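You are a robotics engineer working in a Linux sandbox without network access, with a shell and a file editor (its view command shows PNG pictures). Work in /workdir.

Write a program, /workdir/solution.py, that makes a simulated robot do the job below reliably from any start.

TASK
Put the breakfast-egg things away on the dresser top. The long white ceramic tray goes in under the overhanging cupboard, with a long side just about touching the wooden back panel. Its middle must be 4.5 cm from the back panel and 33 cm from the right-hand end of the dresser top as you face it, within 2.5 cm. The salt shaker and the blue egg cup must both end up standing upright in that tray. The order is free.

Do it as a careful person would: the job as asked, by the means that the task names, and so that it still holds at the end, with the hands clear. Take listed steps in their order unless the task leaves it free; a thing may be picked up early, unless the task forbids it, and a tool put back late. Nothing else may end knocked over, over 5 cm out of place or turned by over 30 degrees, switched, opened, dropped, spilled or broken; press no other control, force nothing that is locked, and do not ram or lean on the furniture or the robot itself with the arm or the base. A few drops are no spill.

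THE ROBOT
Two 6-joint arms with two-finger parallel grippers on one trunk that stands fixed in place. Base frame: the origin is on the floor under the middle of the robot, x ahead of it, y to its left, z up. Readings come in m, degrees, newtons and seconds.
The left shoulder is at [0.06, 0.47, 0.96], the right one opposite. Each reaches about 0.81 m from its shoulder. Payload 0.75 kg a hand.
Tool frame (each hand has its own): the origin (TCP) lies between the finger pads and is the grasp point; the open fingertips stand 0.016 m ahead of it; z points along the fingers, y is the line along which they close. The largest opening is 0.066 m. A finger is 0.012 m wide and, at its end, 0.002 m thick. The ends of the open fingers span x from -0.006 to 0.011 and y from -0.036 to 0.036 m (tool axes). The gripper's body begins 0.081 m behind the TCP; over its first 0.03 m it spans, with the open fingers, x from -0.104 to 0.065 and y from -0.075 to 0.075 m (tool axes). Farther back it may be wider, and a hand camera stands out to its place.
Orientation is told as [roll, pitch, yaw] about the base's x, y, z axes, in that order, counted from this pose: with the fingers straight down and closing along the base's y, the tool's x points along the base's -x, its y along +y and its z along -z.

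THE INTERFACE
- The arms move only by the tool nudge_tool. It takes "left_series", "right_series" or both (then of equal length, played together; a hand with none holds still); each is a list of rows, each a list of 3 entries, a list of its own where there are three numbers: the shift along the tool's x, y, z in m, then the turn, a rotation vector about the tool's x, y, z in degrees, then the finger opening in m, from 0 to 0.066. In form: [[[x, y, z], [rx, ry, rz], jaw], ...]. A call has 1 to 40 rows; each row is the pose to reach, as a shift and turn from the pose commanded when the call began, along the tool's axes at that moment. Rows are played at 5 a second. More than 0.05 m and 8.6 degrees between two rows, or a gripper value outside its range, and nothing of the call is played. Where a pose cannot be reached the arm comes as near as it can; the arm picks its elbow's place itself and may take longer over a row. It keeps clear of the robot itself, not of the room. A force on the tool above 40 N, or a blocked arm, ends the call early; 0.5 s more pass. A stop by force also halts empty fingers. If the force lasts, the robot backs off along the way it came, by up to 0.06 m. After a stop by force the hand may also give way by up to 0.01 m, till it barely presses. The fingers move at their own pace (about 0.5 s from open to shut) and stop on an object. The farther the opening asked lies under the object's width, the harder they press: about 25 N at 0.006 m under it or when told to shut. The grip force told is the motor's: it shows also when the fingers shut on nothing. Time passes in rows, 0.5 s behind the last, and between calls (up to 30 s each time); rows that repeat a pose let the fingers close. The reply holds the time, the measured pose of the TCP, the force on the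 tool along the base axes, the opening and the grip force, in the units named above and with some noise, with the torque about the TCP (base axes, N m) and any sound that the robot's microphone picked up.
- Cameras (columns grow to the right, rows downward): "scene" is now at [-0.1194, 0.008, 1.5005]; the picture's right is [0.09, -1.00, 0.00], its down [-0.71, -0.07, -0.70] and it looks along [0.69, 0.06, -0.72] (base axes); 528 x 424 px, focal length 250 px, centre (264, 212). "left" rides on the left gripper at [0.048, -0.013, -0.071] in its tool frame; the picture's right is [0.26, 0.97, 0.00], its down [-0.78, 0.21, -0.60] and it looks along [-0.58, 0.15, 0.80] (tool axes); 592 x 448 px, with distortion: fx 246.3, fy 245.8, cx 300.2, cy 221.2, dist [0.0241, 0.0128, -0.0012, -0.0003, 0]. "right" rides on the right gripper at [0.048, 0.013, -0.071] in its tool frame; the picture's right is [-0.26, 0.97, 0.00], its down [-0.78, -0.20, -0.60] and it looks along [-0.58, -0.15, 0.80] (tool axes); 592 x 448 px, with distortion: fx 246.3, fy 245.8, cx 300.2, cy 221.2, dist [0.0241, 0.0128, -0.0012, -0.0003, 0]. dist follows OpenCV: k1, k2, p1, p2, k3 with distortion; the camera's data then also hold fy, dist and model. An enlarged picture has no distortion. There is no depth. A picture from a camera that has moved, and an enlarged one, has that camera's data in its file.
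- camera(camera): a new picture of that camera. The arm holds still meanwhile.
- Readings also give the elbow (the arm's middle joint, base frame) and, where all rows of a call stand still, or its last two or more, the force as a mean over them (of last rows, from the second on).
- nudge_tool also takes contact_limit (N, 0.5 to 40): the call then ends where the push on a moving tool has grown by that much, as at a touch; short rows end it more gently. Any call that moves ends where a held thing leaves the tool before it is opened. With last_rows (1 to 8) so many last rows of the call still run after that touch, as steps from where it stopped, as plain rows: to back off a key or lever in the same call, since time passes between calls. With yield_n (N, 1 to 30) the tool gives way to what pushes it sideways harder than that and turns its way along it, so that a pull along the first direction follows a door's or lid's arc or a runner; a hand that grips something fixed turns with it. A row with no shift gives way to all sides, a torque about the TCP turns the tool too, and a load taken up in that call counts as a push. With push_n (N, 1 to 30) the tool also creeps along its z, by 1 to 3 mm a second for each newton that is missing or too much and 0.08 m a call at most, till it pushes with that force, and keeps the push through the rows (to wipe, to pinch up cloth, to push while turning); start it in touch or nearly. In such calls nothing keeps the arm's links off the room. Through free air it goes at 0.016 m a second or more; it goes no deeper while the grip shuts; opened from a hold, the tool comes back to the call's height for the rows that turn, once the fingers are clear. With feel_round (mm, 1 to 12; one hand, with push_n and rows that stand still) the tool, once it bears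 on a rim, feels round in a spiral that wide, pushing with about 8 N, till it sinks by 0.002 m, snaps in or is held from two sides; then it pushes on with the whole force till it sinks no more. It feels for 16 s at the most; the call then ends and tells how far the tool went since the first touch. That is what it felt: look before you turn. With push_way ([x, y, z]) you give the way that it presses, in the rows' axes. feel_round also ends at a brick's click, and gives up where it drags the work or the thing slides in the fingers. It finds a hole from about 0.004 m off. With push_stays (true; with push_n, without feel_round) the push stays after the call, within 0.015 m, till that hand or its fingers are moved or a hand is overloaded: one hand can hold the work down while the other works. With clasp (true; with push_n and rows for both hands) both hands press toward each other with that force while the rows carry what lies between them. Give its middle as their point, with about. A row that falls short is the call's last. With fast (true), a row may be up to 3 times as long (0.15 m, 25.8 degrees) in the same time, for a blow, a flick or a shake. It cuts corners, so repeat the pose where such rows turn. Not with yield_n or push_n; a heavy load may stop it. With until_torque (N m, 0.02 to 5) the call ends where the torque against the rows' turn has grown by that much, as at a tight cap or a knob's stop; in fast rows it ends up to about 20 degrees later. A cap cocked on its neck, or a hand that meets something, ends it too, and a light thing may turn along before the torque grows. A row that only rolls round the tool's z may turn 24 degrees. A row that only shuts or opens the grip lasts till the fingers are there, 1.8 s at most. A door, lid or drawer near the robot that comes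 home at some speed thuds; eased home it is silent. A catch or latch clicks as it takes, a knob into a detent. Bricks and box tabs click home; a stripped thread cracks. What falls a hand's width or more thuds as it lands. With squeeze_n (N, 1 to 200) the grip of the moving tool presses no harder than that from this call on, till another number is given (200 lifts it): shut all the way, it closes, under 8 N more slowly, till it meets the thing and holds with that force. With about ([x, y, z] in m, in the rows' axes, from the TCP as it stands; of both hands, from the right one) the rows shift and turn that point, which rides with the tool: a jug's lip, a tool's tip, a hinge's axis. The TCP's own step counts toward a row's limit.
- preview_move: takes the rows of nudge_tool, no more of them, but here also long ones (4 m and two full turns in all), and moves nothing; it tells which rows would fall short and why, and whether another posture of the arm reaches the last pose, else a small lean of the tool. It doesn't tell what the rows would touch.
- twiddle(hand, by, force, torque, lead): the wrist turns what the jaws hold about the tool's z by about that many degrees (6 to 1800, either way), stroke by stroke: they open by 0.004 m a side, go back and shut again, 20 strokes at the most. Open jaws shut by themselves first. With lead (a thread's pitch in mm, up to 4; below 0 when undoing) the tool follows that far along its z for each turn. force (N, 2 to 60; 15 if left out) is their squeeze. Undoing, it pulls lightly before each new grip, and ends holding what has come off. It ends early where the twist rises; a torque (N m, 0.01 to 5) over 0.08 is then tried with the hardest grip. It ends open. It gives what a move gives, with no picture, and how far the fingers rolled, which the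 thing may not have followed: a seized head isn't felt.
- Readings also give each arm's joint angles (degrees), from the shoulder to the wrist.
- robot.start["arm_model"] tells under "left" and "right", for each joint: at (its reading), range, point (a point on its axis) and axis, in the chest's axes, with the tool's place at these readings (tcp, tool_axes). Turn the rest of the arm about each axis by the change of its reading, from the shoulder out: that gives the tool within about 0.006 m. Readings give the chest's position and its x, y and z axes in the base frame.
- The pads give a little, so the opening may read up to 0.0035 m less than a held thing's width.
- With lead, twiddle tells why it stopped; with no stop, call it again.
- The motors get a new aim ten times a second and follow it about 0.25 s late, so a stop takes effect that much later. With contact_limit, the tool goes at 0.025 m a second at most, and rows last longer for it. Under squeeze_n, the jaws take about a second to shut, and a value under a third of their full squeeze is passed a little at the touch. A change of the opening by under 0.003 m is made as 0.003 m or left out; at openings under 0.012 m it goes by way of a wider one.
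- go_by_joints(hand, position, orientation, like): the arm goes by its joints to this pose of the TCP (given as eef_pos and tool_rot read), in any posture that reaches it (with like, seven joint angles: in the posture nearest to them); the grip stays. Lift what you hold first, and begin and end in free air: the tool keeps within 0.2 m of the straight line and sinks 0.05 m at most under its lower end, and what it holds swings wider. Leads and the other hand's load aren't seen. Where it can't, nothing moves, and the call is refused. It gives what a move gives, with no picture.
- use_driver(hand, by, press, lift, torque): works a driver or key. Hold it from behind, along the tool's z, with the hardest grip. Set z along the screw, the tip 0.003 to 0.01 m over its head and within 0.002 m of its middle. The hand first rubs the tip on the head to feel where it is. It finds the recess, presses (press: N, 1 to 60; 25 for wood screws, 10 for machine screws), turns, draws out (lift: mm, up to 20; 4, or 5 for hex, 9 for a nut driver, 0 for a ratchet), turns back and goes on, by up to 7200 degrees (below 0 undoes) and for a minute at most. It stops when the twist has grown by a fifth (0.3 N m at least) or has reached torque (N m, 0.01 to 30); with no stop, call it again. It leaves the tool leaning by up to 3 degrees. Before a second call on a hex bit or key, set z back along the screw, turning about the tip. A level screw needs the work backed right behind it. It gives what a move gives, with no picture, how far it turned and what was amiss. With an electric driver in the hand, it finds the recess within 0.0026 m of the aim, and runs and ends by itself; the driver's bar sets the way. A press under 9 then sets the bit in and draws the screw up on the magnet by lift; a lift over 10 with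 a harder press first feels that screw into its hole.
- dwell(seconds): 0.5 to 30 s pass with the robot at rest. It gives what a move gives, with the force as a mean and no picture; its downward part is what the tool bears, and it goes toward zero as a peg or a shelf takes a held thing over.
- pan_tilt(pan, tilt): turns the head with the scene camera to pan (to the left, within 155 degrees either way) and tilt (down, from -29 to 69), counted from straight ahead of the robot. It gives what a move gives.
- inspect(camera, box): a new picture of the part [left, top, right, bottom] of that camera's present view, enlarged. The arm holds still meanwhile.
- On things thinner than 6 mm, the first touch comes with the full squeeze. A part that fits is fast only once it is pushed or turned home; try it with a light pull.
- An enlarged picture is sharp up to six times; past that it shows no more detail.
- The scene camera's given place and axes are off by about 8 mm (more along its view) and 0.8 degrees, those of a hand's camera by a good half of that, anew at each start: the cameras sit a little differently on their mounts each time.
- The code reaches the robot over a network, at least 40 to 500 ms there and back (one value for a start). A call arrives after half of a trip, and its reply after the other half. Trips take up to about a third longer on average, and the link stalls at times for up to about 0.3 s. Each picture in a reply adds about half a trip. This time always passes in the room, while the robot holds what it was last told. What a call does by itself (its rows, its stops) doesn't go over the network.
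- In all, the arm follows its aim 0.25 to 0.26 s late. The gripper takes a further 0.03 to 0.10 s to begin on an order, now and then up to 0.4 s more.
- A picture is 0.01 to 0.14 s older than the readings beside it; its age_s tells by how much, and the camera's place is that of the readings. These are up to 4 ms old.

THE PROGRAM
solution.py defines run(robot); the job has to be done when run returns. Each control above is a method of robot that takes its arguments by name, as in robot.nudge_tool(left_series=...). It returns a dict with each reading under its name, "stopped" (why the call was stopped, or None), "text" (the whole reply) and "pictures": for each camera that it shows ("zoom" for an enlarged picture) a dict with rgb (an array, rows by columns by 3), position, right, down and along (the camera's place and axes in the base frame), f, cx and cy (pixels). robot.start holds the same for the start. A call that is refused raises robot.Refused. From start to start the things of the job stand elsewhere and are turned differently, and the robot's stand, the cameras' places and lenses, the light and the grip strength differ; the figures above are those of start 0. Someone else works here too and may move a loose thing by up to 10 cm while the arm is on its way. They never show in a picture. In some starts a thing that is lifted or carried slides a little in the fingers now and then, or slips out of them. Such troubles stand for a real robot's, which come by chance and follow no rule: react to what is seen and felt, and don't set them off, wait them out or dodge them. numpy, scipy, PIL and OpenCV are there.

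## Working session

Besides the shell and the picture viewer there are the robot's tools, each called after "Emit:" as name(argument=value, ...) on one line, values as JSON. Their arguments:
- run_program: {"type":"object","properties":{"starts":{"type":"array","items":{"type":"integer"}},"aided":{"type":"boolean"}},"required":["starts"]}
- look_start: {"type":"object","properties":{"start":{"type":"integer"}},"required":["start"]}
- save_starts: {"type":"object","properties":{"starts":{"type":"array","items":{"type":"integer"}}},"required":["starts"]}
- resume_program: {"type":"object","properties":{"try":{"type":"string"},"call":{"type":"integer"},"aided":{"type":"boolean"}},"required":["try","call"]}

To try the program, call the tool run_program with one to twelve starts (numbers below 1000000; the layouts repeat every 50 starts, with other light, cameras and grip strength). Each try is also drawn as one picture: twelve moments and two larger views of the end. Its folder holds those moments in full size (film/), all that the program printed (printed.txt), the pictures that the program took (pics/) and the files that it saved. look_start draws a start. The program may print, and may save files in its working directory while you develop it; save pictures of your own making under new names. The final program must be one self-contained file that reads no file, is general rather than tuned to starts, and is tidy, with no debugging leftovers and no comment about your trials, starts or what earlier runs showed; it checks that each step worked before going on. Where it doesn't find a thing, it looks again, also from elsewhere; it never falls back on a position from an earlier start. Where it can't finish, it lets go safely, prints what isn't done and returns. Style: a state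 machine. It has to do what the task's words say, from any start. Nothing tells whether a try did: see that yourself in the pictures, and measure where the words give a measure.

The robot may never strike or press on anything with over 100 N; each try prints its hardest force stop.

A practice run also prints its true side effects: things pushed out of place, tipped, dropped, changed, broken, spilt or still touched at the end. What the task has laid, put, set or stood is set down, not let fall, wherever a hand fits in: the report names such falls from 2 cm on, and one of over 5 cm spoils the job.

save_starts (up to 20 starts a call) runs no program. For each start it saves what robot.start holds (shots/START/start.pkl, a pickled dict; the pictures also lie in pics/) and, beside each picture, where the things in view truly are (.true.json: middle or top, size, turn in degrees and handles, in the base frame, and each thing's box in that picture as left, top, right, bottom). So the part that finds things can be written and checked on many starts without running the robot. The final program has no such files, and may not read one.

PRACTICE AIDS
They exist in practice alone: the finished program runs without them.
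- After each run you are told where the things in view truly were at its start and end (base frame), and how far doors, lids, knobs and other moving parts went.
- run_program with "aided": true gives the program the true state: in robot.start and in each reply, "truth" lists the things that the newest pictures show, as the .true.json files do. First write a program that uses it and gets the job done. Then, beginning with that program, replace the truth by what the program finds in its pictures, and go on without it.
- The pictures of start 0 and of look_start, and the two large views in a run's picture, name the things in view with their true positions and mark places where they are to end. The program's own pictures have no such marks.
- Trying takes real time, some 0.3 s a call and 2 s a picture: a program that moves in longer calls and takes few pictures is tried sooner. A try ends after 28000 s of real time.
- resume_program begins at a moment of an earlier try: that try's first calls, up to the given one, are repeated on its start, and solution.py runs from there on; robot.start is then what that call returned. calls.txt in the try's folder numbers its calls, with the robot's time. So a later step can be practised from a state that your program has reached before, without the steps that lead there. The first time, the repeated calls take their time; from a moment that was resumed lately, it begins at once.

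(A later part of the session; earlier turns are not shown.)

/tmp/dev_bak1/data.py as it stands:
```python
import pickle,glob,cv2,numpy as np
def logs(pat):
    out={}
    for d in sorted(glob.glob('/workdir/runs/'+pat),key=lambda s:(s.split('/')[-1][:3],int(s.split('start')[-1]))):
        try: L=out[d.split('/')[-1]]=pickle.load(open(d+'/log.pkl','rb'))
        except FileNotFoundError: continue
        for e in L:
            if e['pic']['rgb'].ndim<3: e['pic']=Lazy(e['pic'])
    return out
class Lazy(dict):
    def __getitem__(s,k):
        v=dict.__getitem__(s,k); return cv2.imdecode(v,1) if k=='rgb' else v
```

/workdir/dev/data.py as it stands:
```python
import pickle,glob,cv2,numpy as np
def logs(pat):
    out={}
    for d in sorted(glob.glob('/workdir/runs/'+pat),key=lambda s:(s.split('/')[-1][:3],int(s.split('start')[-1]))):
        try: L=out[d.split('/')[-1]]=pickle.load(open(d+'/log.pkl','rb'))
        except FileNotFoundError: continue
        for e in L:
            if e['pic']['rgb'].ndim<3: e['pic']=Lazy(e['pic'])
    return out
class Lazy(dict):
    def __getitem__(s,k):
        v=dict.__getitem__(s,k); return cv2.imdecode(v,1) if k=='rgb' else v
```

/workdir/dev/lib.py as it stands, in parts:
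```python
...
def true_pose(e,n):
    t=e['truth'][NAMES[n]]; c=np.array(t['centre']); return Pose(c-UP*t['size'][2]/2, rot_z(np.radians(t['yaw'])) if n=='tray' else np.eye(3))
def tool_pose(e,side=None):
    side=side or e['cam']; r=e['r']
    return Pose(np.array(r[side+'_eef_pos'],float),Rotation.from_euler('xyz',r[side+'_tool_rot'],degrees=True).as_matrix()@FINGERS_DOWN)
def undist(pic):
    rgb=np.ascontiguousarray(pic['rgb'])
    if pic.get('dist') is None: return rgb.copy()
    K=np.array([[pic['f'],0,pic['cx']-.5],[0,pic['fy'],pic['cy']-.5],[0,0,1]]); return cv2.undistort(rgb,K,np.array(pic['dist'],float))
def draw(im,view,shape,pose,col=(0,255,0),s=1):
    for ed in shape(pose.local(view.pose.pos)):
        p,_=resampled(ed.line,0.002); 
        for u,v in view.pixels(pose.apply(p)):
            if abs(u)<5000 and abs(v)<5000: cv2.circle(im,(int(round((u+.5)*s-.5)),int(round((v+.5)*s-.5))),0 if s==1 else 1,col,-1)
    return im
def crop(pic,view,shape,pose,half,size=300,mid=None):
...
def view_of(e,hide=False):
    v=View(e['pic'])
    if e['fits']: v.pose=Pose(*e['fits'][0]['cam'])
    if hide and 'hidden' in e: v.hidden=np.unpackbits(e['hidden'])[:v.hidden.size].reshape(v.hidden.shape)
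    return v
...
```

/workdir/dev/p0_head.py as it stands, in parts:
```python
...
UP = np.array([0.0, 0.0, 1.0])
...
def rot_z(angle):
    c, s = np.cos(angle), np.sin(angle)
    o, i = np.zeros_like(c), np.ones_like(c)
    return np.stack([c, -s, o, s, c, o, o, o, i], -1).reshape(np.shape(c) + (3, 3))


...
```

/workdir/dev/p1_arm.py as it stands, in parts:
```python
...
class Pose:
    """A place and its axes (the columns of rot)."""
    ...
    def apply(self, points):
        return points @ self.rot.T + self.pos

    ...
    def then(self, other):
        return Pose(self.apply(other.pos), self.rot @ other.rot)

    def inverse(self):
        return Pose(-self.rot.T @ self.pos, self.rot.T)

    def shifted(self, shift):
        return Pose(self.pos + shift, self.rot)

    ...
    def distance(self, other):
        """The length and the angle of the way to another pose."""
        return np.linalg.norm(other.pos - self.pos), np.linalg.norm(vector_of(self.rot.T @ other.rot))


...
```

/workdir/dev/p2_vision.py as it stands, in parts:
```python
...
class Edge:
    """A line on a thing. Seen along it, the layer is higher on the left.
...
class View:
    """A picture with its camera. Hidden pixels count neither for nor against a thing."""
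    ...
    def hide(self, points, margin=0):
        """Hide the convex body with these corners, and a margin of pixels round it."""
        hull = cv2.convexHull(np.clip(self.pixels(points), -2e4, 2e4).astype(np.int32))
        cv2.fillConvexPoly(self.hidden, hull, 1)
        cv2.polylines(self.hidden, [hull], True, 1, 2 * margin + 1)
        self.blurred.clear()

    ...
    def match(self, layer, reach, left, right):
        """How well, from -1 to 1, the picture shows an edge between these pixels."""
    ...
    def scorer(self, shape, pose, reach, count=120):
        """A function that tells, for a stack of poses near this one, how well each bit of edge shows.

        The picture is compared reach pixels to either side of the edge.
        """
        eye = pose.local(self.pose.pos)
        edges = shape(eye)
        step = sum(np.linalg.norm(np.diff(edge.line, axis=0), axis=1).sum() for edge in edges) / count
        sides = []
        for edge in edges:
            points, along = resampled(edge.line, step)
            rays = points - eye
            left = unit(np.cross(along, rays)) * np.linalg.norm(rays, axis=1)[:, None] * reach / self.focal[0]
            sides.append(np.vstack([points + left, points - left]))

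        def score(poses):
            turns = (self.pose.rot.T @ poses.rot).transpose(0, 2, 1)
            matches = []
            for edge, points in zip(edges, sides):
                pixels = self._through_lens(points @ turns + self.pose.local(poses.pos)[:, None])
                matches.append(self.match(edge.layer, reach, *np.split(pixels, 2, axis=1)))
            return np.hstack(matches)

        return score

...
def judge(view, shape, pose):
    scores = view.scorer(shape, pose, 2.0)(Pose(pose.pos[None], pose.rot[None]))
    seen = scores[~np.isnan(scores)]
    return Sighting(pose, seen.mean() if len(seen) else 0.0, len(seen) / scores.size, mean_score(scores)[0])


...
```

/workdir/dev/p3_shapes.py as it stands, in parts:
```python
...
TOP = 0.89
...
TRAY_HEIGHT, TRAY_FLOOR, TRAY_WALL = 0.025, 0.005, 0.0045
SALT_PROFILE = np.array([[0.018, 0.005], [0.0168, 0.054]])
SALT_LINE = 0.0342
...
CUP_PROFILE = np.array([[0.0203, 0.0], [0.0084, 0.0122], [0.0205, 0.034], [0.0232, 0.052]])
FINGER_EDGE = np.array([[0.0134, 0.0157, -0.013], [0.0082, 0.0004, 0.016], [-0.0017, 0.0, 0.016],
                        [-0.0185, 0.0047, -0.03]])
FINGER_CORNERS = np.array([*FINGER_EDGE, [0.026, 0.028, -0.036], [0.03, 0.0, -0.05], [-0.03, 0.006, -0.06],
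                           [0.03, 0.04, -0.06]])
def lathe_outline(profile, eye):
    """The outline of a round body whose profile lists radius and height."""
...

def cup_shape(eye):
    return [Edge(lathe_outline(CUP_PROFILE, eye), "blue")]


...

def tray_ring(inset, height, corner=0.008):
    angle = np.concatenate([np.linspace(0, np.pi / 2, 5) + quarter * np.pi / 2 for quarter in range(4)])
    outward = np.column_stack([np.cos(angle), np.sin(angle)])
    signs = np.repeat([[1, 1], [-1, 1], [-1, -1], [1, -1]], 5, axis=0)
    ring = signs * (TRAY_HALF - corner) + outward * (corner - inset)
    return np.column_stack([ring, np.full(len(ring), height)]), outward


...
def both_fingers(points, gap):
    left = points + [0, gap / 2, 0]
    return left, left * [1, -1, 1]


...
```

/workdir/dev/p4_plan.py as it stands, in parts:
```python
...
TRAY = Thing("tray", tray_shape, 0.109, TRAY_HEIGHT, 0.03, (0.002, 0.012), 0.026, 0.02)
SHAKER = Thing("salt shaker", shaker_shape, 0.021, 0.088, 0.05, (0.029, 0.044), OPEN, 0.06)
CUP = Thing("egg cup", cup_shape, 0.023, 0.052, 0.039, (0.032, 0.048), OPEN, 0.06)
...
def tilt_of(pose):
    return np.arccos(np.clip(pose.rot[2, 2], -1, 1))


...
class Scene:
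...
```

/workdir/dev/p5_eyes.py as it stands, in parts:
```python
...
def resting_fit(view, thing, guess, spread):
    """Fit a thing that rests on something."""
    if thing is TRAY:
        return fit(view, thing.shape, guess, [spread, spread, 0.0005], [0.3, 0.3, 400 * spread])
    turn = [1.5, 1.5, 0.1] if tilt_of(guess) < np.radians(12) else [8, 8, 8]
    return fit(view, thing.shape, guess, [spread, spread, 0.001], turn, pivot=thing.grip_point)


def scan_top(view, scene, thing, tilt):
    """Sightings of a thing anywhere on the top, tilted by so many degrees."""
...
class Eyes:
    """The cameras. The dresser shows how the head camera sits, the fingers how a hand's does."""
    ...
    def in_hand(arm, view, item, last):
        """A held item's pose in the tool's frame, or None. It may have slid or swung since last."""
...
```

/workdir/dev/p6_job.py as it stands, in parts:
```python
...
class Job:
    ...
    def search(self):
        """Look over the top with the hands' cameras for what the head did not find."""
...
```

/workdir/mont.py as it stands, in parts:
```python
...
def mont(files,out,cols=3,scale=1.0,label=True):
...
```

View /tmp/a.png

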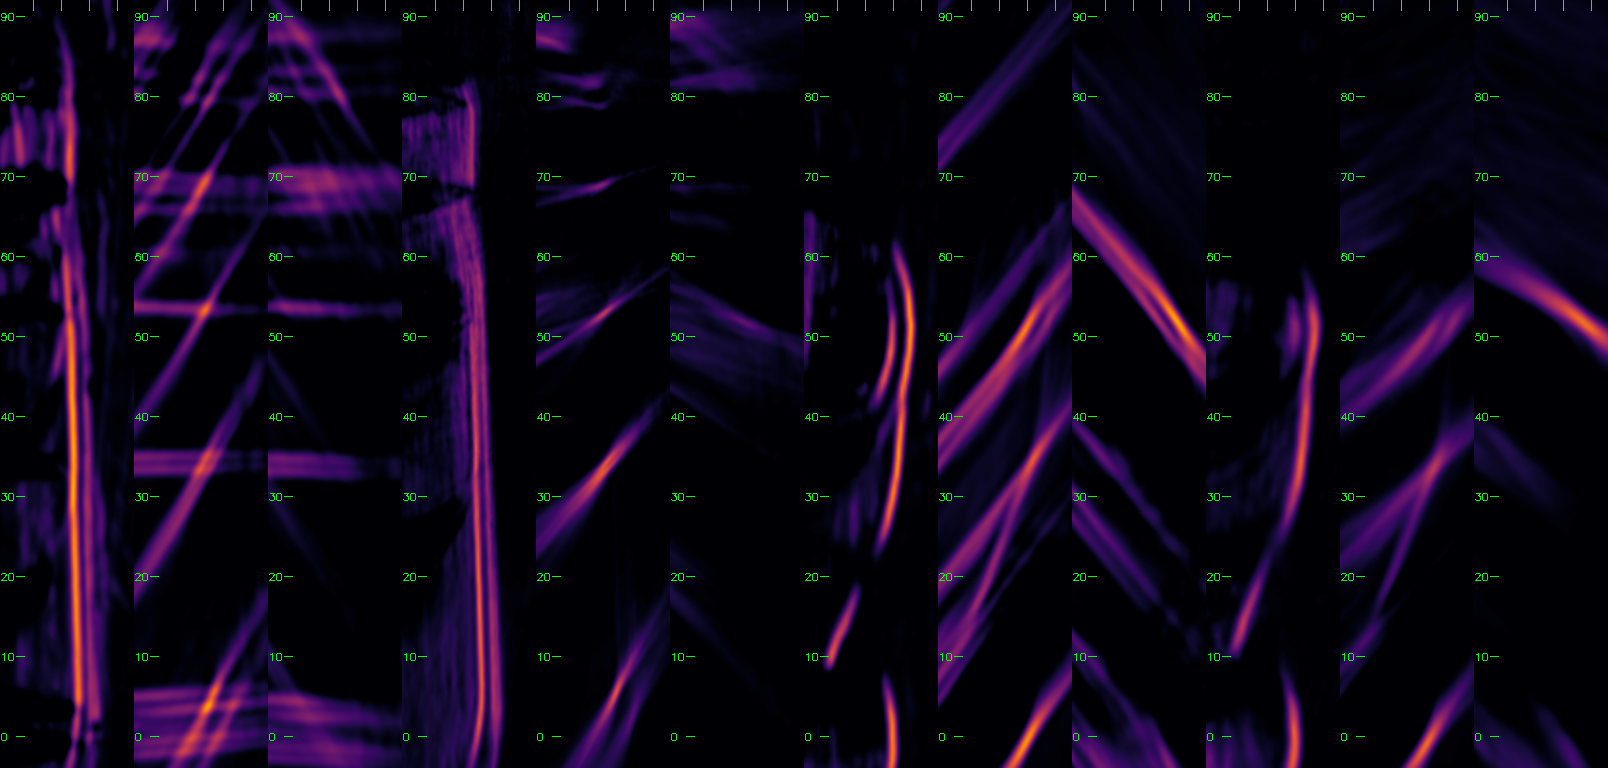

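```bash
cd /workdir; python - <<'E'
def sub(f,a,b):
    s=open(f).read(); assert s.count(a)==1,(f,a,s.count(a)); open(f,'w').write(s.replace(a,b))
f='/workdir/dev/p3_shapes.py'
s=open(f).read()
a=s.index('SALT_PROFILE ='); b=s.index('FINGER_EDGE =')
s=s[:a]+'''SALT_PROFILE = np.array([[0.0179, 0.0048], [0.0171, 0.0342], [0.0165, 0.0537]])  # a dark line runs round its middle
GLASS_PROFILE = np.array([[0.0205, 0.003], [0.0187, 0.05]])
CAP_PROFILE = np.array([[0.0163, 0.069], [0.0163, 0.08], [0.0116, 0.084], [0.004, 0.0875]])
CUP_PROFILE = np.array([[0.02, 0.0], [0.0082, 0.0122], [0.0203, 0.034], [0.0229, 0.052]])
CUP_MOUTH = (0.0203, 0.0517)
'''+s[b:]
a=s.index('def cup_shape'); b=s.index('def tray_ring')
s=s[:a]+'''def round_line(eye, radius, height, angle):
    """Points of a round body, at angles counted from the side that faces the eye."""
    angle = angle + np.arctan2(eye[1], eye[0])
    return np.column_stack(np.broadcast_arrays(radius * np.cos(angle), radius * np.sin(angle), height))


def cup_shape(eye):
    """Its outline looks the same when it lies with its foot to the eye; the mouth tells them apart."""
    outline = lathe_outline(CUP_PROFILE, eye)
    edges = [Edge(outline, "blue"), Edge(outline, "lines")]
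    if eye[2] > CUP.height + 0.015:
        edges.append(Edge(round_line(eye, *CUP_MOUTH, np.linspace(-np.pi, np.pi, 25)), "lines"))
    elif eye[2] < -0.015:
        edges.append(Edge(round_line(eye, *CUP_PROFILE[0], np.linspace(-1.4, 1.4, 11)), "lines"))
    return edges


def shaker_shape(eye):
    """The sides of the salt and the glass, the cap's outline, and the rings round the salt and the cap."""
    grazing = np.arccos(min(1.0, 0.018 / np.hypot(eye[0], eye[1])))
    sides = [round_line(eye, *profile.T, side * grazing) for profile in (SALT_PROFILE, GLASS_PROFILE) for side in (1, -1)]
    rings = [round_line(eye, *ring, np.linspace(-1.3, 1.3, 11)) for ring in (*SALT_PROFILE, *CAP_PROFILE[:2])]
    return [Edge(line, "lines") for line in (*sides, *rings, lathe_outline(CAP_PROFILE, eye))]


'''+s[b:]
open(f,'w').write(s)
E
cat > dev/bench.py <<'E'
exec(open('/workdir/dev/lib.py').read())
import re,time
def dresser_of(k):
    m=re.search(r'dresser \[(\S+) (\S+) (\S+)\] (\S+)',open('/workdir/runs/%s/dev.txt'%k).read()); v=[float(x) for x in m.groups()]
    return Pose(np.array(v[:3])/1000,rot_z(np.radians(v[3])))
def tscene(k,e):
    D=dresser_of(k); o=np.array([0.765,e['truth']['dresser top']['top'][1]-0.6225,TOP]); P={}
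    for t,n in((TRAY,'tray'),(SHAKER,'salt'),(CUP,'cup')):
        p=true_pose(e,n); P[t]=D.then(Pose(p.pos-o,p.rot))
    return Scene(D,np.zeros(2),P)
def head_view_of(L,e):
    v=View(e['pic']); ref=[x for x in L if x['cam']=='scene' and x['fits'] and x['tag']=='survey'][0]
    fix=View(ref['pic']).pose.inverse().then(Pose(*ref['fits'][0]['cam'])); v.pose=v.pose.then(fix); return v
def standing(sc,t): return abs(sc.poses[t].pos[2]-0.8925)<0.0035
def head_cases(LG):
    for k,L in LG.items():
        seen=set()
        for i,e in enumerate(L):
            if e['cam']=='scene' and e['tag']=='survey' and e['pic']['f']>1100 and e['fits']:
                sc=tscene(k,e); t={'shaker_shape':SHAKER,'cup_shape':CUP}.get(e['fits'][0]['shape'])
                if t and standing(sc,t) and np.linalg.norm(e['fits'][0]['guess'][0]-sc.poses[t].pos)<0.03:
                    key=(t.name,*(sc.poses[t].pos*50).round())
                    if key not in seen: seen.add(key); yield k,i,L,e,sc,t
def benchA(LG,false=False):
    rng=np.random.default_rng(1); R={}
    for k,i,L,e,sc,t in head_cases(LG):
        v=view_of(e); p=sc.poses[t]; where='wood' if p.pos[2]<0.8925 else 'tray' if p.pos[0]<0.68 else 'back'
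        ss=[resting_fit(v,t,p.shifted(np.r_[rng.normal(0,0.006,2),0]),0.007) for _ in range(3)]
        err=max(np.linalg.norm(s.pose.apply(t.grip_point)-p.apply(t.grip_point)) for s in ss); q=min(s.quality for s in ss); fq=fl=0
        if false:
            fq=max([s.quality for s in scan_top(v,sc,t,0) if np.linalg.norm(s.pose.pos-p.pos)>0.015 and s.shown>.8],default=0)
            fl=max([s.quality for tl in(90,65,35) for s in scan_top(v,sc,t,tl) if tilt_of(s.pose)>0.5 and s.shown>.8],default=0)
        R.setdefault((t.name,where),[]).append((err*1000,q,fq,fl,q-max(fq,fl),k,i))
    for key,r in sorted(R.items()):
        a=np.array([x[:5] for x in r]); w=r[a[:,0].argmax()]
        print(key,len(r),'err med %.1f max %.1f q min %.2f med %.2f'%(np.median(a[:,0]),a[:,0].max(),a[:,1].min(),np.median(a[:,1])),'false stand %.2f lying %.2f margin %.2f'%(a[:,2].max(),a[:,3].max(),a[:,4].min()) if false else '',w[5:])
class FakeArm:
    def __init__(s,tool): s.tool=tool; s.offset=np.zeros(3)
    def pose(s): return s.tool
def hand_case(e):
    v=view_of(e,True); T=tool_pose(e)
    v.hidden[:]=View(e['pic']).hidden
    return v,T
def world_tool(L,e,cache={}):
    ref=[x for x in L if x['cam']==e['cam'] and x['tag']=='start'][0]; f=ref['fits'][0]
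    mount=Pose(*f['pose']).inverse().then(Pose(*f['cam'])); v=View(e['pic']); v.pose=Pose(*e['fits'][0]['cam']); T=v.pose.then(mount.inverse())
    for fg in both_fingers(FINGER_CORNERS,e['r'][e['cam']+'_finger_gap']): v.hide(T.apply(fg),4)
    return v,T
def benchB(LG):
    rng=np.random.default_rng(1); R={}
    for k,L in LG.items():
        for i,e in enumerate(L):
            if e['cam']!='scene' and e['tag']=='approach' and e['fits']:
                f=e['fits'][-1]; t={'shaker_shape':SHAKER,'cup_shape':CUP}.get(f['shape'])
                if not t: continue
                v,T=world_tool(L,e); p=Pose(f['pose'][0],f['guess'][1]); far=np.linalg.norm(T.pos-p.apply(t.grip_point))>0.07; w=0.012 if far else 0.005
                ss=[fit(v,t.shape,p.shifted(rng.normal(0,w*.8,3)),w,2.5,pivot=t.grip_point) for _ in range(3)]
                pts=np.array([s.pose.apply(t.grip_point) for s in ss])
                R.setdefault((t.name,bool(far)),[]).append((1000*np.linalg.norm(np.ptp(pts,axis=0)),min(s.quality for s in ss),max(s.quality for s in ss),k,i))
    for key,r in sorted(R.items()):
        a=np.array([x[:3] for x in r]); print(key,len(r),'spread med %.1f n>4mm %d q min %.2f bestq min %.2f med %.2f'%(np.median(a[:,0]),(a[:,0]>4).sum(),a[:,1].min(),a[:,2].min(),np.median(a[:,1])),[(x[3][4:],x[4],round(x[0])) for x in sorted(r,reverse=True)[:4]])
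def benchC(LG):
    for k,L in LG.items():
        held=None; out=[]
        for i,e in enumerate(L):
            if e['cam']!='scene' and e['tag'] in('grip','carry') and e['fits'] and e['fits'][0]['shape']!='tray_shape':
                f=e['fits'][0]; t={'shaker_shape':SHAKER,'cup_shape':CUP}[f['shape']]; v,T=world_tool(L,e)
                if e['tag']=='grip': held=T.inverse().then(Pose(*f['guess'])); out.append('|'+t.name[:3])
                Q=[]; global fit; f0=fit
                def f1(*a,**kw): s=f0(*a,**kw); Q.append(s.quality); return s
                fit=f1; h=Eyes.in_hand(FakeArm(T),v,t,held); fit=f0
                if h is None: out.append('None'); continue
                d,a=held.distance(h); d=np.linalg.norm(held.apply(t.grip_point)-h.apply(t.grip_point)); out.append('%.0f/%.0f:%.0f'%(1000*d,np.degrees(a),100*max(Q))+('#%d'%i if d>.004 or a>.09 else ''))
                if e['tag']=='grip' or d>0.004 or a>np.radians(5): held=h
        print(k[4:],' '.join(out))
E
cat > dev/t.py <<'E'
exec(open('/workdir/dev/bench.py').read())
LG={**logs('009*'),**logs('010*')}
t0=time.time(); benchA(LG); benchB(LG); print(time.time()-t0)
E
cat > dev/t2.py <<'E'
exec(open('/workdir/dev/bench.py').read())
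LG={**logs('009*'),**logs('010*')}
t0=time.time(); benchC(LG); print(time.time()-t0)
E
export OMP_NUM_THREADS=1 OPENBLAS_NUM_THREADS=1; python dev/t.py > /tmp/o1 2>&1 & python dev/t2.py > /tmp/o2 2>&1; wait; cat /tmp/o1 /tmp/o2
```

```text
('egg cup', 'back') 8 err med 2.6 max 3.2 q min 0.41 med 0.48  ('010_start5', 84)
('egg cup', 'tray') 9 err med 1.1 max 2.2 q min 0.49 med 0.50  ('010_start8', 30)
('egg cup', 'wood') 11 err med 1.4 max 2.3 q min 0.64 med 0.68  ('009_start3', 9)
('salt shaker', 'back') 8 err med 4.7 max 5.0 q min 0.43 med 0.47  ('010_start11', 62)
('salt shaker', 'tray') 9 err med 2.2 max 10.7 q min 0.47 med 0.53  ('010_start17', 50)
('salt shaker', 'wood') 10 err med 1.6 max 2.1 q min 0.50 med 0.55  ('009_start0', 7)
('egg cup', False) 27 spread med 0.2 n>4mm 1 q min 0.42 bestq min 0.43 med 0.59 [('start5', 40, 9), ('start2', 36, 2), ('start8', 15, 1), ('start18', 63, 1)]
('egg cup', True) 18 spread med 0.5 n>4mm 0 q min 0.57 bestq min 0.57 med 0.66 [('start18', 12, 2), ('start13', 11, 1), ('start5', 38, 1), ('start18', 60, 1)]
('salt shaker', False) 32 spread med 0.2 n>4mm 1 q min 0.40 bestq min 0.41 med 0.47 [('start13', 35, 5), ('start11', 12, 3), ('start1', 15, 2), ('start1', 14, 2)]
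('salt shaker', True) 19 spread med 1.1 n>4mm 6 q min 0.41 bestq min 0.41 med 0.46 [('start13', 33, 16), ('start5', 56, 15), ('start1', 13, 12), ('start5', 55, 9)]
46.287264585494995
start0 |sal 1/2:49 0/1:48 0/0:51 0/0:53 0/1:51
start3 |egg 4/0:56 0/0:60 0/1:64 0/1:66 0/1:65 1/1:53 |sal 1/2:50 1/1:50 1/1:50 1/1:47
start1 |sal 2/3:50 4/4:49 0/0:46 1/1:46 0/1:44 |egg 3/3:50 1/3:60 0/1:58 2/3:58 1/3:52 1/2:59
start2 |sal 0/1:50 0/1:53 1/1:47 0/1:47 0/1:51 |egg 4/6:54#37 1/1:54 0/2:52 5/5:53#43
start5 |egg 5/1:63#41 0/1:66 0/1:67 0/1:56 |sal 3/4:44 0/0:45 0/1:46 0/1:45
start8 |egg 3/4:50 1/2:62 1/2:66 2/2:61 2/2:62 |sal 2/5:35 3/4:44 1/2:45 2/3:45 2/3:41 2/4:43 2/3:48 1/2:45
start11 |sal 2/2:52 0/1:53 1/1:56 0/1:50 1/1:49 |egg 4/3:62 1/1:65 1/1:67 1/2:63 1/1:57 1/1:63
start13 |egg 3/2:64 0/0:67 1/1:67 0/1:69 1/1:64 1/1:67 |sal 2/6:49#38 0/1:50 0/1:48 1/1:46 0/1:46 1/2:45
start17 |egg 4/1:59 0/0:61 0/0:58 0/1:62 0/0:56 2/4:54 |sal 6/2:50#38 0/1:51 5/1:51#41 0/0:52 0/1:48
start18 |sal 2/2:47 0/1:47 0/0:48 0/1:46 |egg 5/3:60#66 1/2:68 1/2:67 6/7:60#71 5/4:57#73
113.32307410240173
```

```bash
cd /workdir; python - <<'E'
def sub(f,a,b):
    s=open(f).read(); assert s.count(a)==1,(f,a,s.count(a)); open(f,'w').write(s.replace(a,b))
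f='/workdir/dev/p2_vision.py'
sub(f,'''        sides = []
''','''        sides = {}
''')
sub(f,'''            sides.append(np.vstack([points + left, points - left]))
''','''            sides.setdefault(edge.layer, []).append([points + left, points - left])
        sides = {layer: np.vstack(np.hstack(pairs)) for layer, pairs in sides.items()}
''')
sub(f,'''            for edge, points in zip(edges, sides):
''','''            for layer, points in sides.items():
''')
sub(f,'''self.match(edge.layer, reach''','''self.match(layer, reach''')
E
cat > dev/t.py <<'E'
exec(open('/workdir/dev/bench.py').read())
LG=logs('010*'); rng=np.random.default_rng(0); ims=[]
for k,i in(('start13',33),('start5',56),('start1',13),('start5',55)):
    L=LG['010_'+k]; e=L[i]; f=e['fits'][-1]; t=SHAKER; v,T=world_tool(L,e); p=Pose(f['pose'][0],f['guess'][1]); t0=time.time()
    ss=[fit(v,t.shape,p.shifted(rng.normal(0,.01,3)),.012,2.5,pivot=t.grip_point) for _ in range(10)]; ss.sort(key=lambda s:-s.merit)
    print(k,i,'%.2fs'%((time.time()-t0)/10),[('%.2f'%s.merit,(1000*v.pose.rot.T@(s.pose.apply(t.grip_point)-p.apply(t.grip_point))).round().astype(int).tolist()) for s in ss])
    ims+=[crop(e['pic'],v,t.shape,s.pose,0.06,400,mid=[0,0,.045]) for s in(ss[0],ss[-1])]
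mont(ims,'/tmp/a.png',cols=4)
E
export OMP_NUM_THREADS=1 OPENBLAS_NUM_THREADS=1; python dev/t.py
```

```text
start13 33 0.08s [('0.43', [-1, -6, 9]), ('0.43', [-1, 0, -1]), ('0.42', [0, -7, 11]), ('0.42', [-1, -5, 8]), ('0.42', [-1, -6, 9]), ('0.42', [-1, -5, 9]), ('0.42', [-1, -6, 9]), ('0.42', [-1, -5, 9]), ('0.41', [-1, -5, 8]), ('0.41', [-1, -5, 7])]
start5 56 0.08s [('0.47', [-2, -6, 10]), ('0.47', [-2, -5, 10]), ('0.47', [-2, -5, 10]), ('0.47', [-2, -5, 9]), ('0.46', [-1, 1, -2]), ('0.46', [-1, 1, -3]), ('0.46', [-1, 1, -2]), ('0.46', [-1, 0, -1]), ('0.45', [-1, 1, -1]), ('0.45', [-1, 0, 0])]
start1 13 0.08s [('0.50', [0, 8, -14]), ('0.50', [0, 8, -14]), ('0.50', [0, 8, -14]), ('0.50', [0, 8, -14]), ('0.50', [0, 8, -14]), ('0.50', [0, 8, -14]), ('0.50', [0, 8, -14]), ('0.46', [-1, 3, -4]), ('0.46', [-1, 3, -4]), ('0.46', [-1, 3, -4])]
start5 55 0.08s [('0.46', [-1, -4, 11]), ('0.45', [-1, -3, 11]), ('0.45', [-1, 0, 2]), ('0.45', [-1, -3, 10]), ('0.45', [-1, 0, 3]), ('0.45', [-1, 0, 3]), ('0.45', [-1, -3, 10]), ('0.45', [-1, -1, 4]), ('0.45', [-1, -1, 4]), ('0.45', [-1, -1, 4])]
```

View /tmp/a.png

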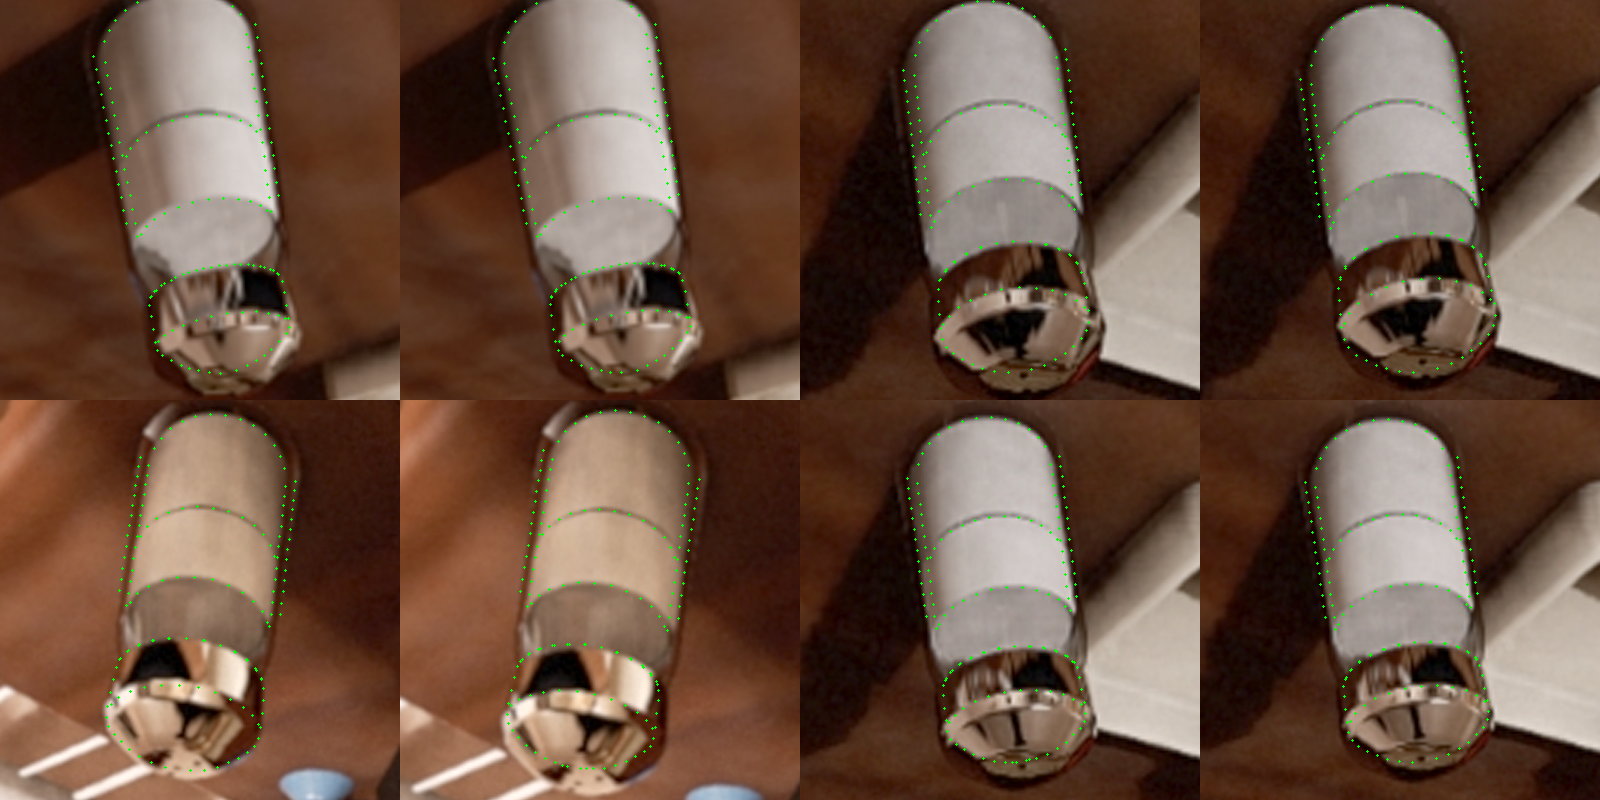

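```bash
cd /workdir; cat > dev/t.py <<'E'
exec(open('/workdir/dev/bench.py').read())
LG={**logs('009*'),**logs('010*')}
def variant(glass,signed,ridge,cap=True):
    def shaker_shape(eye):
        grazing = np.arccos(min(1.0, 0.018 / np.hypot(eye[0], eye[1])))
        sides = [round_line(eye, *profile.T, side * grazing) for profile in (SALT_PROFILE, GLASS_PROFILE)[:1+glass] for side in (1, -1)]
        rings = [round_line(eye, *ring, np.linspace(-1.3, 1.3, 11)) for ring in (*SALT_PROFILE, *CAP_PROFILE[:2])]
        E=[Edge(line, "lines") for line in (*sides, *rings)]
        co=lathe_outline(CAP_PROFILE, eye)
        if cap: E.append(Edge(co,"lines"))
        else: E+=[Edge(round_line(eye, *CAP_PROFILE[:2].T, side * grazing),"lines") for side in(1,-1)]
        if signed: E+=[Edge(sides[0],"pale"),Edge(sides[1][::-1],"pale"),Edge(rings[0],"pale")]
        if ridge: E+=[Edge(rings[1]+0.0006*UP),Edge(rings[1][::-1]-0.0006*UP)]
        return E
    return shaker_shape
def shaker_only(LG): return {k:[e if not(e['fits'] and e['fits'][0]['shape']=='cup_shape') else dict(e,fits=[]) for e in L] for k,L in LG.items()}
LG=shaker_only(LG)
for v in eval(sys.argv[1]):
    object.__setattr__(SHAKER,'shape',variant(*v)); print('==',v); benchA(LG,True); benchB(LG); benchC({k:LG[k] for k in('010_start8','010_start1','010_start17')})
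E
export OMP_NUM_THREADS=1 OPENBLAS_NUM_THREADS=1; (timeout 560 python -u dev/t.py "[(0,0,0),(0,1,0)]" > /tmp/o1 2>&1 & timeout 560 python -u dev/t.py "[(0,1,1,0),(0,0,1,0)]" > /tmp/o2 2>&1; wait); cat /tmp/o1 /tmp/o2
```

```text
== (0, 0, 0)
('salt shaker', 'back') 8 err med 4.3 max 5.6 q min 0.39 med 0.42 false stand 0.26 lying 0.45 margin -0.03 ('009_start3', 79)
('salt shaker', 'tray') 9 err med 2.1 max 2.9 q min 0.46 med 0.52 false stand 0.41 lying 0.41 margin 0.07 ('009_start0', 27)
('salt shaker', 'wood') 10 err med 1.5 max 2.1 q min 0.53 med 0.57 false stand 0.34 lying 0.39 margin 0.16 ('009_start0', 7)
('salt shaker', False) 32 spread med 0.2 n>4mm 1 q min 0.22 bestq min 0.43 med 0.47 [('start13', 37, 22), ('start8', 36, 2), ('start3', 41, 1), ('start0', 14, 1)]
('salt shaker', True) 19 spread med 0.5 n>4mm 1 q min 0.43 bestq min 0.45 med 0.51 [('start13', 33, 13), ('start3', 38, 1), ('start2', 11, 1), ('start1', 12, 1)]
start8 |sal 3/4:29 1/4:38 1/2:33 2/4:34 2/4:37 2/5:34 1/4:39 2/4:37
start1 |sal 2/3:50 0/1:49 0/0:47 0/0:47 0/1:43
start17 |sal 6/2:47#38 0/1:50 6/1:49#41 0/1:49 2/1:46
== (0, 1, 0)
('salt shaker', 'back') 8 err med 3.9 max 5.3 q min 0.37 med 0.42 false stand 0.27 lying 0.43 margin -0.03 ('010_start2', 60)
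('salt shaker', 'tray') 9 err med 2.2 max 3.0 q min 0.39 med 0.46 false stand 0.29 lying 0.45 margin -0.00 ('009_start0', 27)
('salt shaker', 'wood') 10 err med 1.7 max 2.3 q min 0.60 med 0.64 false stand 0.37 lying 0.43 margin 0.17 ('009_start3', 7)
('salt shaker', False) 32 spread med 0.3 n>4mm 0 q min 0.36 bestq min 0.38 med 0.56 [('start8', 36, 2), ('start1', 15, 1), ('start5', 58, 1), ('start3', 40, 1)]
('salt shaker', True) 19 spread med 0.3 n>4mm 3 q min 0.48 bestq min 0.54 med 0.58 [('start1', 13, 11), ('start13', 33, 8), ('start1', 12, 6), ('start1', 11, 3)]
== (0, 1, 1, 0)
('salt shaker', 'back') 8 err med 4.3 max 5.2 q min 0.36 med 0.40 false stand 0.27 lying 0.36 margin 0.04 ('010_start11', 62)
('salt shaker', 'tray') 9 err med 2.2 max 2.9 q min 0.34 med 0.42 false stand 0.29 lying 0.36 margin 0.06 ('009_start0', 27)
('salt shaker', 'wood') 10 err med 1.8 max 2.4 q min 0.55 med 0.57 false stand 0.35 lying 0.46 margin 0.16 ('009_start3', 7)
('salt shaker', False) 32 spread med 0.2 n>4mm 0 q min 0.41 bestq min 0.42 med 0.55 [('start2', 13, 3), ('start3', 40, 1), ('start0', 14, 1), ('start13', 34, 1)]
('salt shaker', True) 19 spread med 0.7 n>4mm 2 q min 0.50 bestq min 0.51 med 0.55 [('start1', 13, 4), ('start13', 33, 4), ('start3', 39, 3), ('start1', 11, 2)]
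start8 |sal 1/2:34 2/3:41 3/4:49 3/5:53 3/5:46 3/4:46 3/4:43 3/5:54
start1 |sal 2/3:53 3/2:51 0/1:48 3/2:41 3/2:37
start17 |sal 5/1:55#38 0/1:55 6/0:54#41 0/1:50 1/1:44
== (0, 0, 1, 0)
('salt shaker', 'back') 8 err med 4.8 max 5.6 q min 0.38 med 0.42 false stand 0.21 lying 0.38 margin 0.03 ('009_start3', 79)
('salt shaker', 'tray') 9 err med 2.1 max 2.8 q min 0.43 med 0.45 false stand 0.31 lying 0.30 margin 0.14 ('009_start0', 27)
('salt shaker', 'wood') 10 err med 1.6 max 2.1 q min 0.46 med 0.50 false stand 0.28 lying 0.29 margin 0.19 ('009_start3', 7)
('salt shaker', False) 32 spread med 0.3 n>4mm 0 q min 0.42 bestq min 0.42 med 0.46 [('start11', 13, 2), ('start2', 13, 2), ('start5', 57, 1), ('start3', 40, 1)]
('salt shaker', True) 19 spread med 0.8 n>4mm 2 q min 0.41 bestq min 0.42 med 0.46 [('start1', 13, 11), ('start2', 11, 4), ('start13', 33, 3), ('start18', 42, 2)]
start8 |sal 3/4:33 2/5:42 1/1:37 1/2:38 0/1:42 1/1:36 1/4:47 3/5:49#52
```

```bash
cd /workdir; python - <<'E'
f='/workdir/dev/p3_shapes.py'
s=open(f).read()
a=s.index('def shaker_shape'); b=s.index('def tray_ring')
s=s[:a]+'''def shaker_shape(eye):
    """The sides of the salt and the cap, the rings round them, and the dark line round the salt."""
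    grazing = np.arccos(min(1.0, 0.018 / np.hypot(eye[0], eye[1])))
    sides = [round_line(eye, *profile.T, side * grazing) for profile in (SALT_PROFILE, CAP_PROFILE) for side in (1, -1)]
    rings = [round_line(eye, *ring, np.linspace(-1.3, 1.3, 11)) for ring in (*SALT_PROFILE, *CAP_PROFILE)]
    dark_line = [Edge(rings[1] + 0.0006 * UP), Edge(rings[1][::-1] - 0.0006 * UP)]
    return [Edge(line, "lines") for line in sides + rings] + dark_line


'''+s[b:]
s=s.replace("GLASS_PROFILE = np.array([[0.0205, 0.003], [0.0187, 0.05]])\n","").replace("[0.0163, 0.08], [0.0116, 0.084], [0.004, 0.0875]])","[0.0163, 0.08]])").replace("  # a dark line runs round its middle","")
open(f,'w').write(s)
E
cat > dev/t.py <<'E'
exec(open('/workdir/dev/bench.py').read())
LG=logs('010*'); ims=[]
for k,ii in(('start18',(66,69,71,73)),('start2',(37,39,41,43))):
    L=LG['010_'+k]; held=None
    for i in ii:
        e=L[i]; f=e['fits'][0]; t=CUP; v,T=world_tool(L,e); held=held or T.inverse().then(Pose(*f['guess']))
        h=Eyes.in_hand(FakeArm(T),v,t,held); print(k,i,(1000*h.apply(t.grip_point)).round(1),'q %.2f null %.2f'%(judge(v,t.shape,T.then(h)).merit,judge(v,t.shape,T.then(held)).merit))
        if i==ii[0]: held=h
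        im=undist(e['pic']); im=(255*(im/255.)**.75).astype(np.uint8); draw(im,v,t.shape,T.then(held),(255,0,0)); draw(im,v,t.shape,T.then(h)); ims.append(cv2.resize(im[30:300,160:430],(400,400)))
mont(ims,'/tmp/a.png',cols=4)
E
export OMP_NUM_THREADS=1 OPENBLAS_NUM_THREADS=1; python dev/t.py
```

```text
start18 66 [ 1.1  1.4 -4.2] q 0.45 null 0.19
start18 69 [ 0.9  0.8 -4.5] q 0.49 null 0.46
start18 71 [-1.1  1.1  1.2] q 0.45 null 0.43
start18 73 [ 0.2  1.4 -4.4] q 0.43 null 0.42
start2 37 [ 1.5 -3.1  2. ] q 0.40 null 0.10Traceback (most recent call last):
  File "/workdir/dev/t.py", line 6, in <module>
    e=L[i]; f=e['fits'][0]; t=CUP; v,T=world_tool(L,e); held=held or T.inverse().then(Pose(*f['guess']))
                                       ~~~~~~~~~~^^^^^
  File "<string>", line 45, in world_tool
IndexError: list index out of range
```

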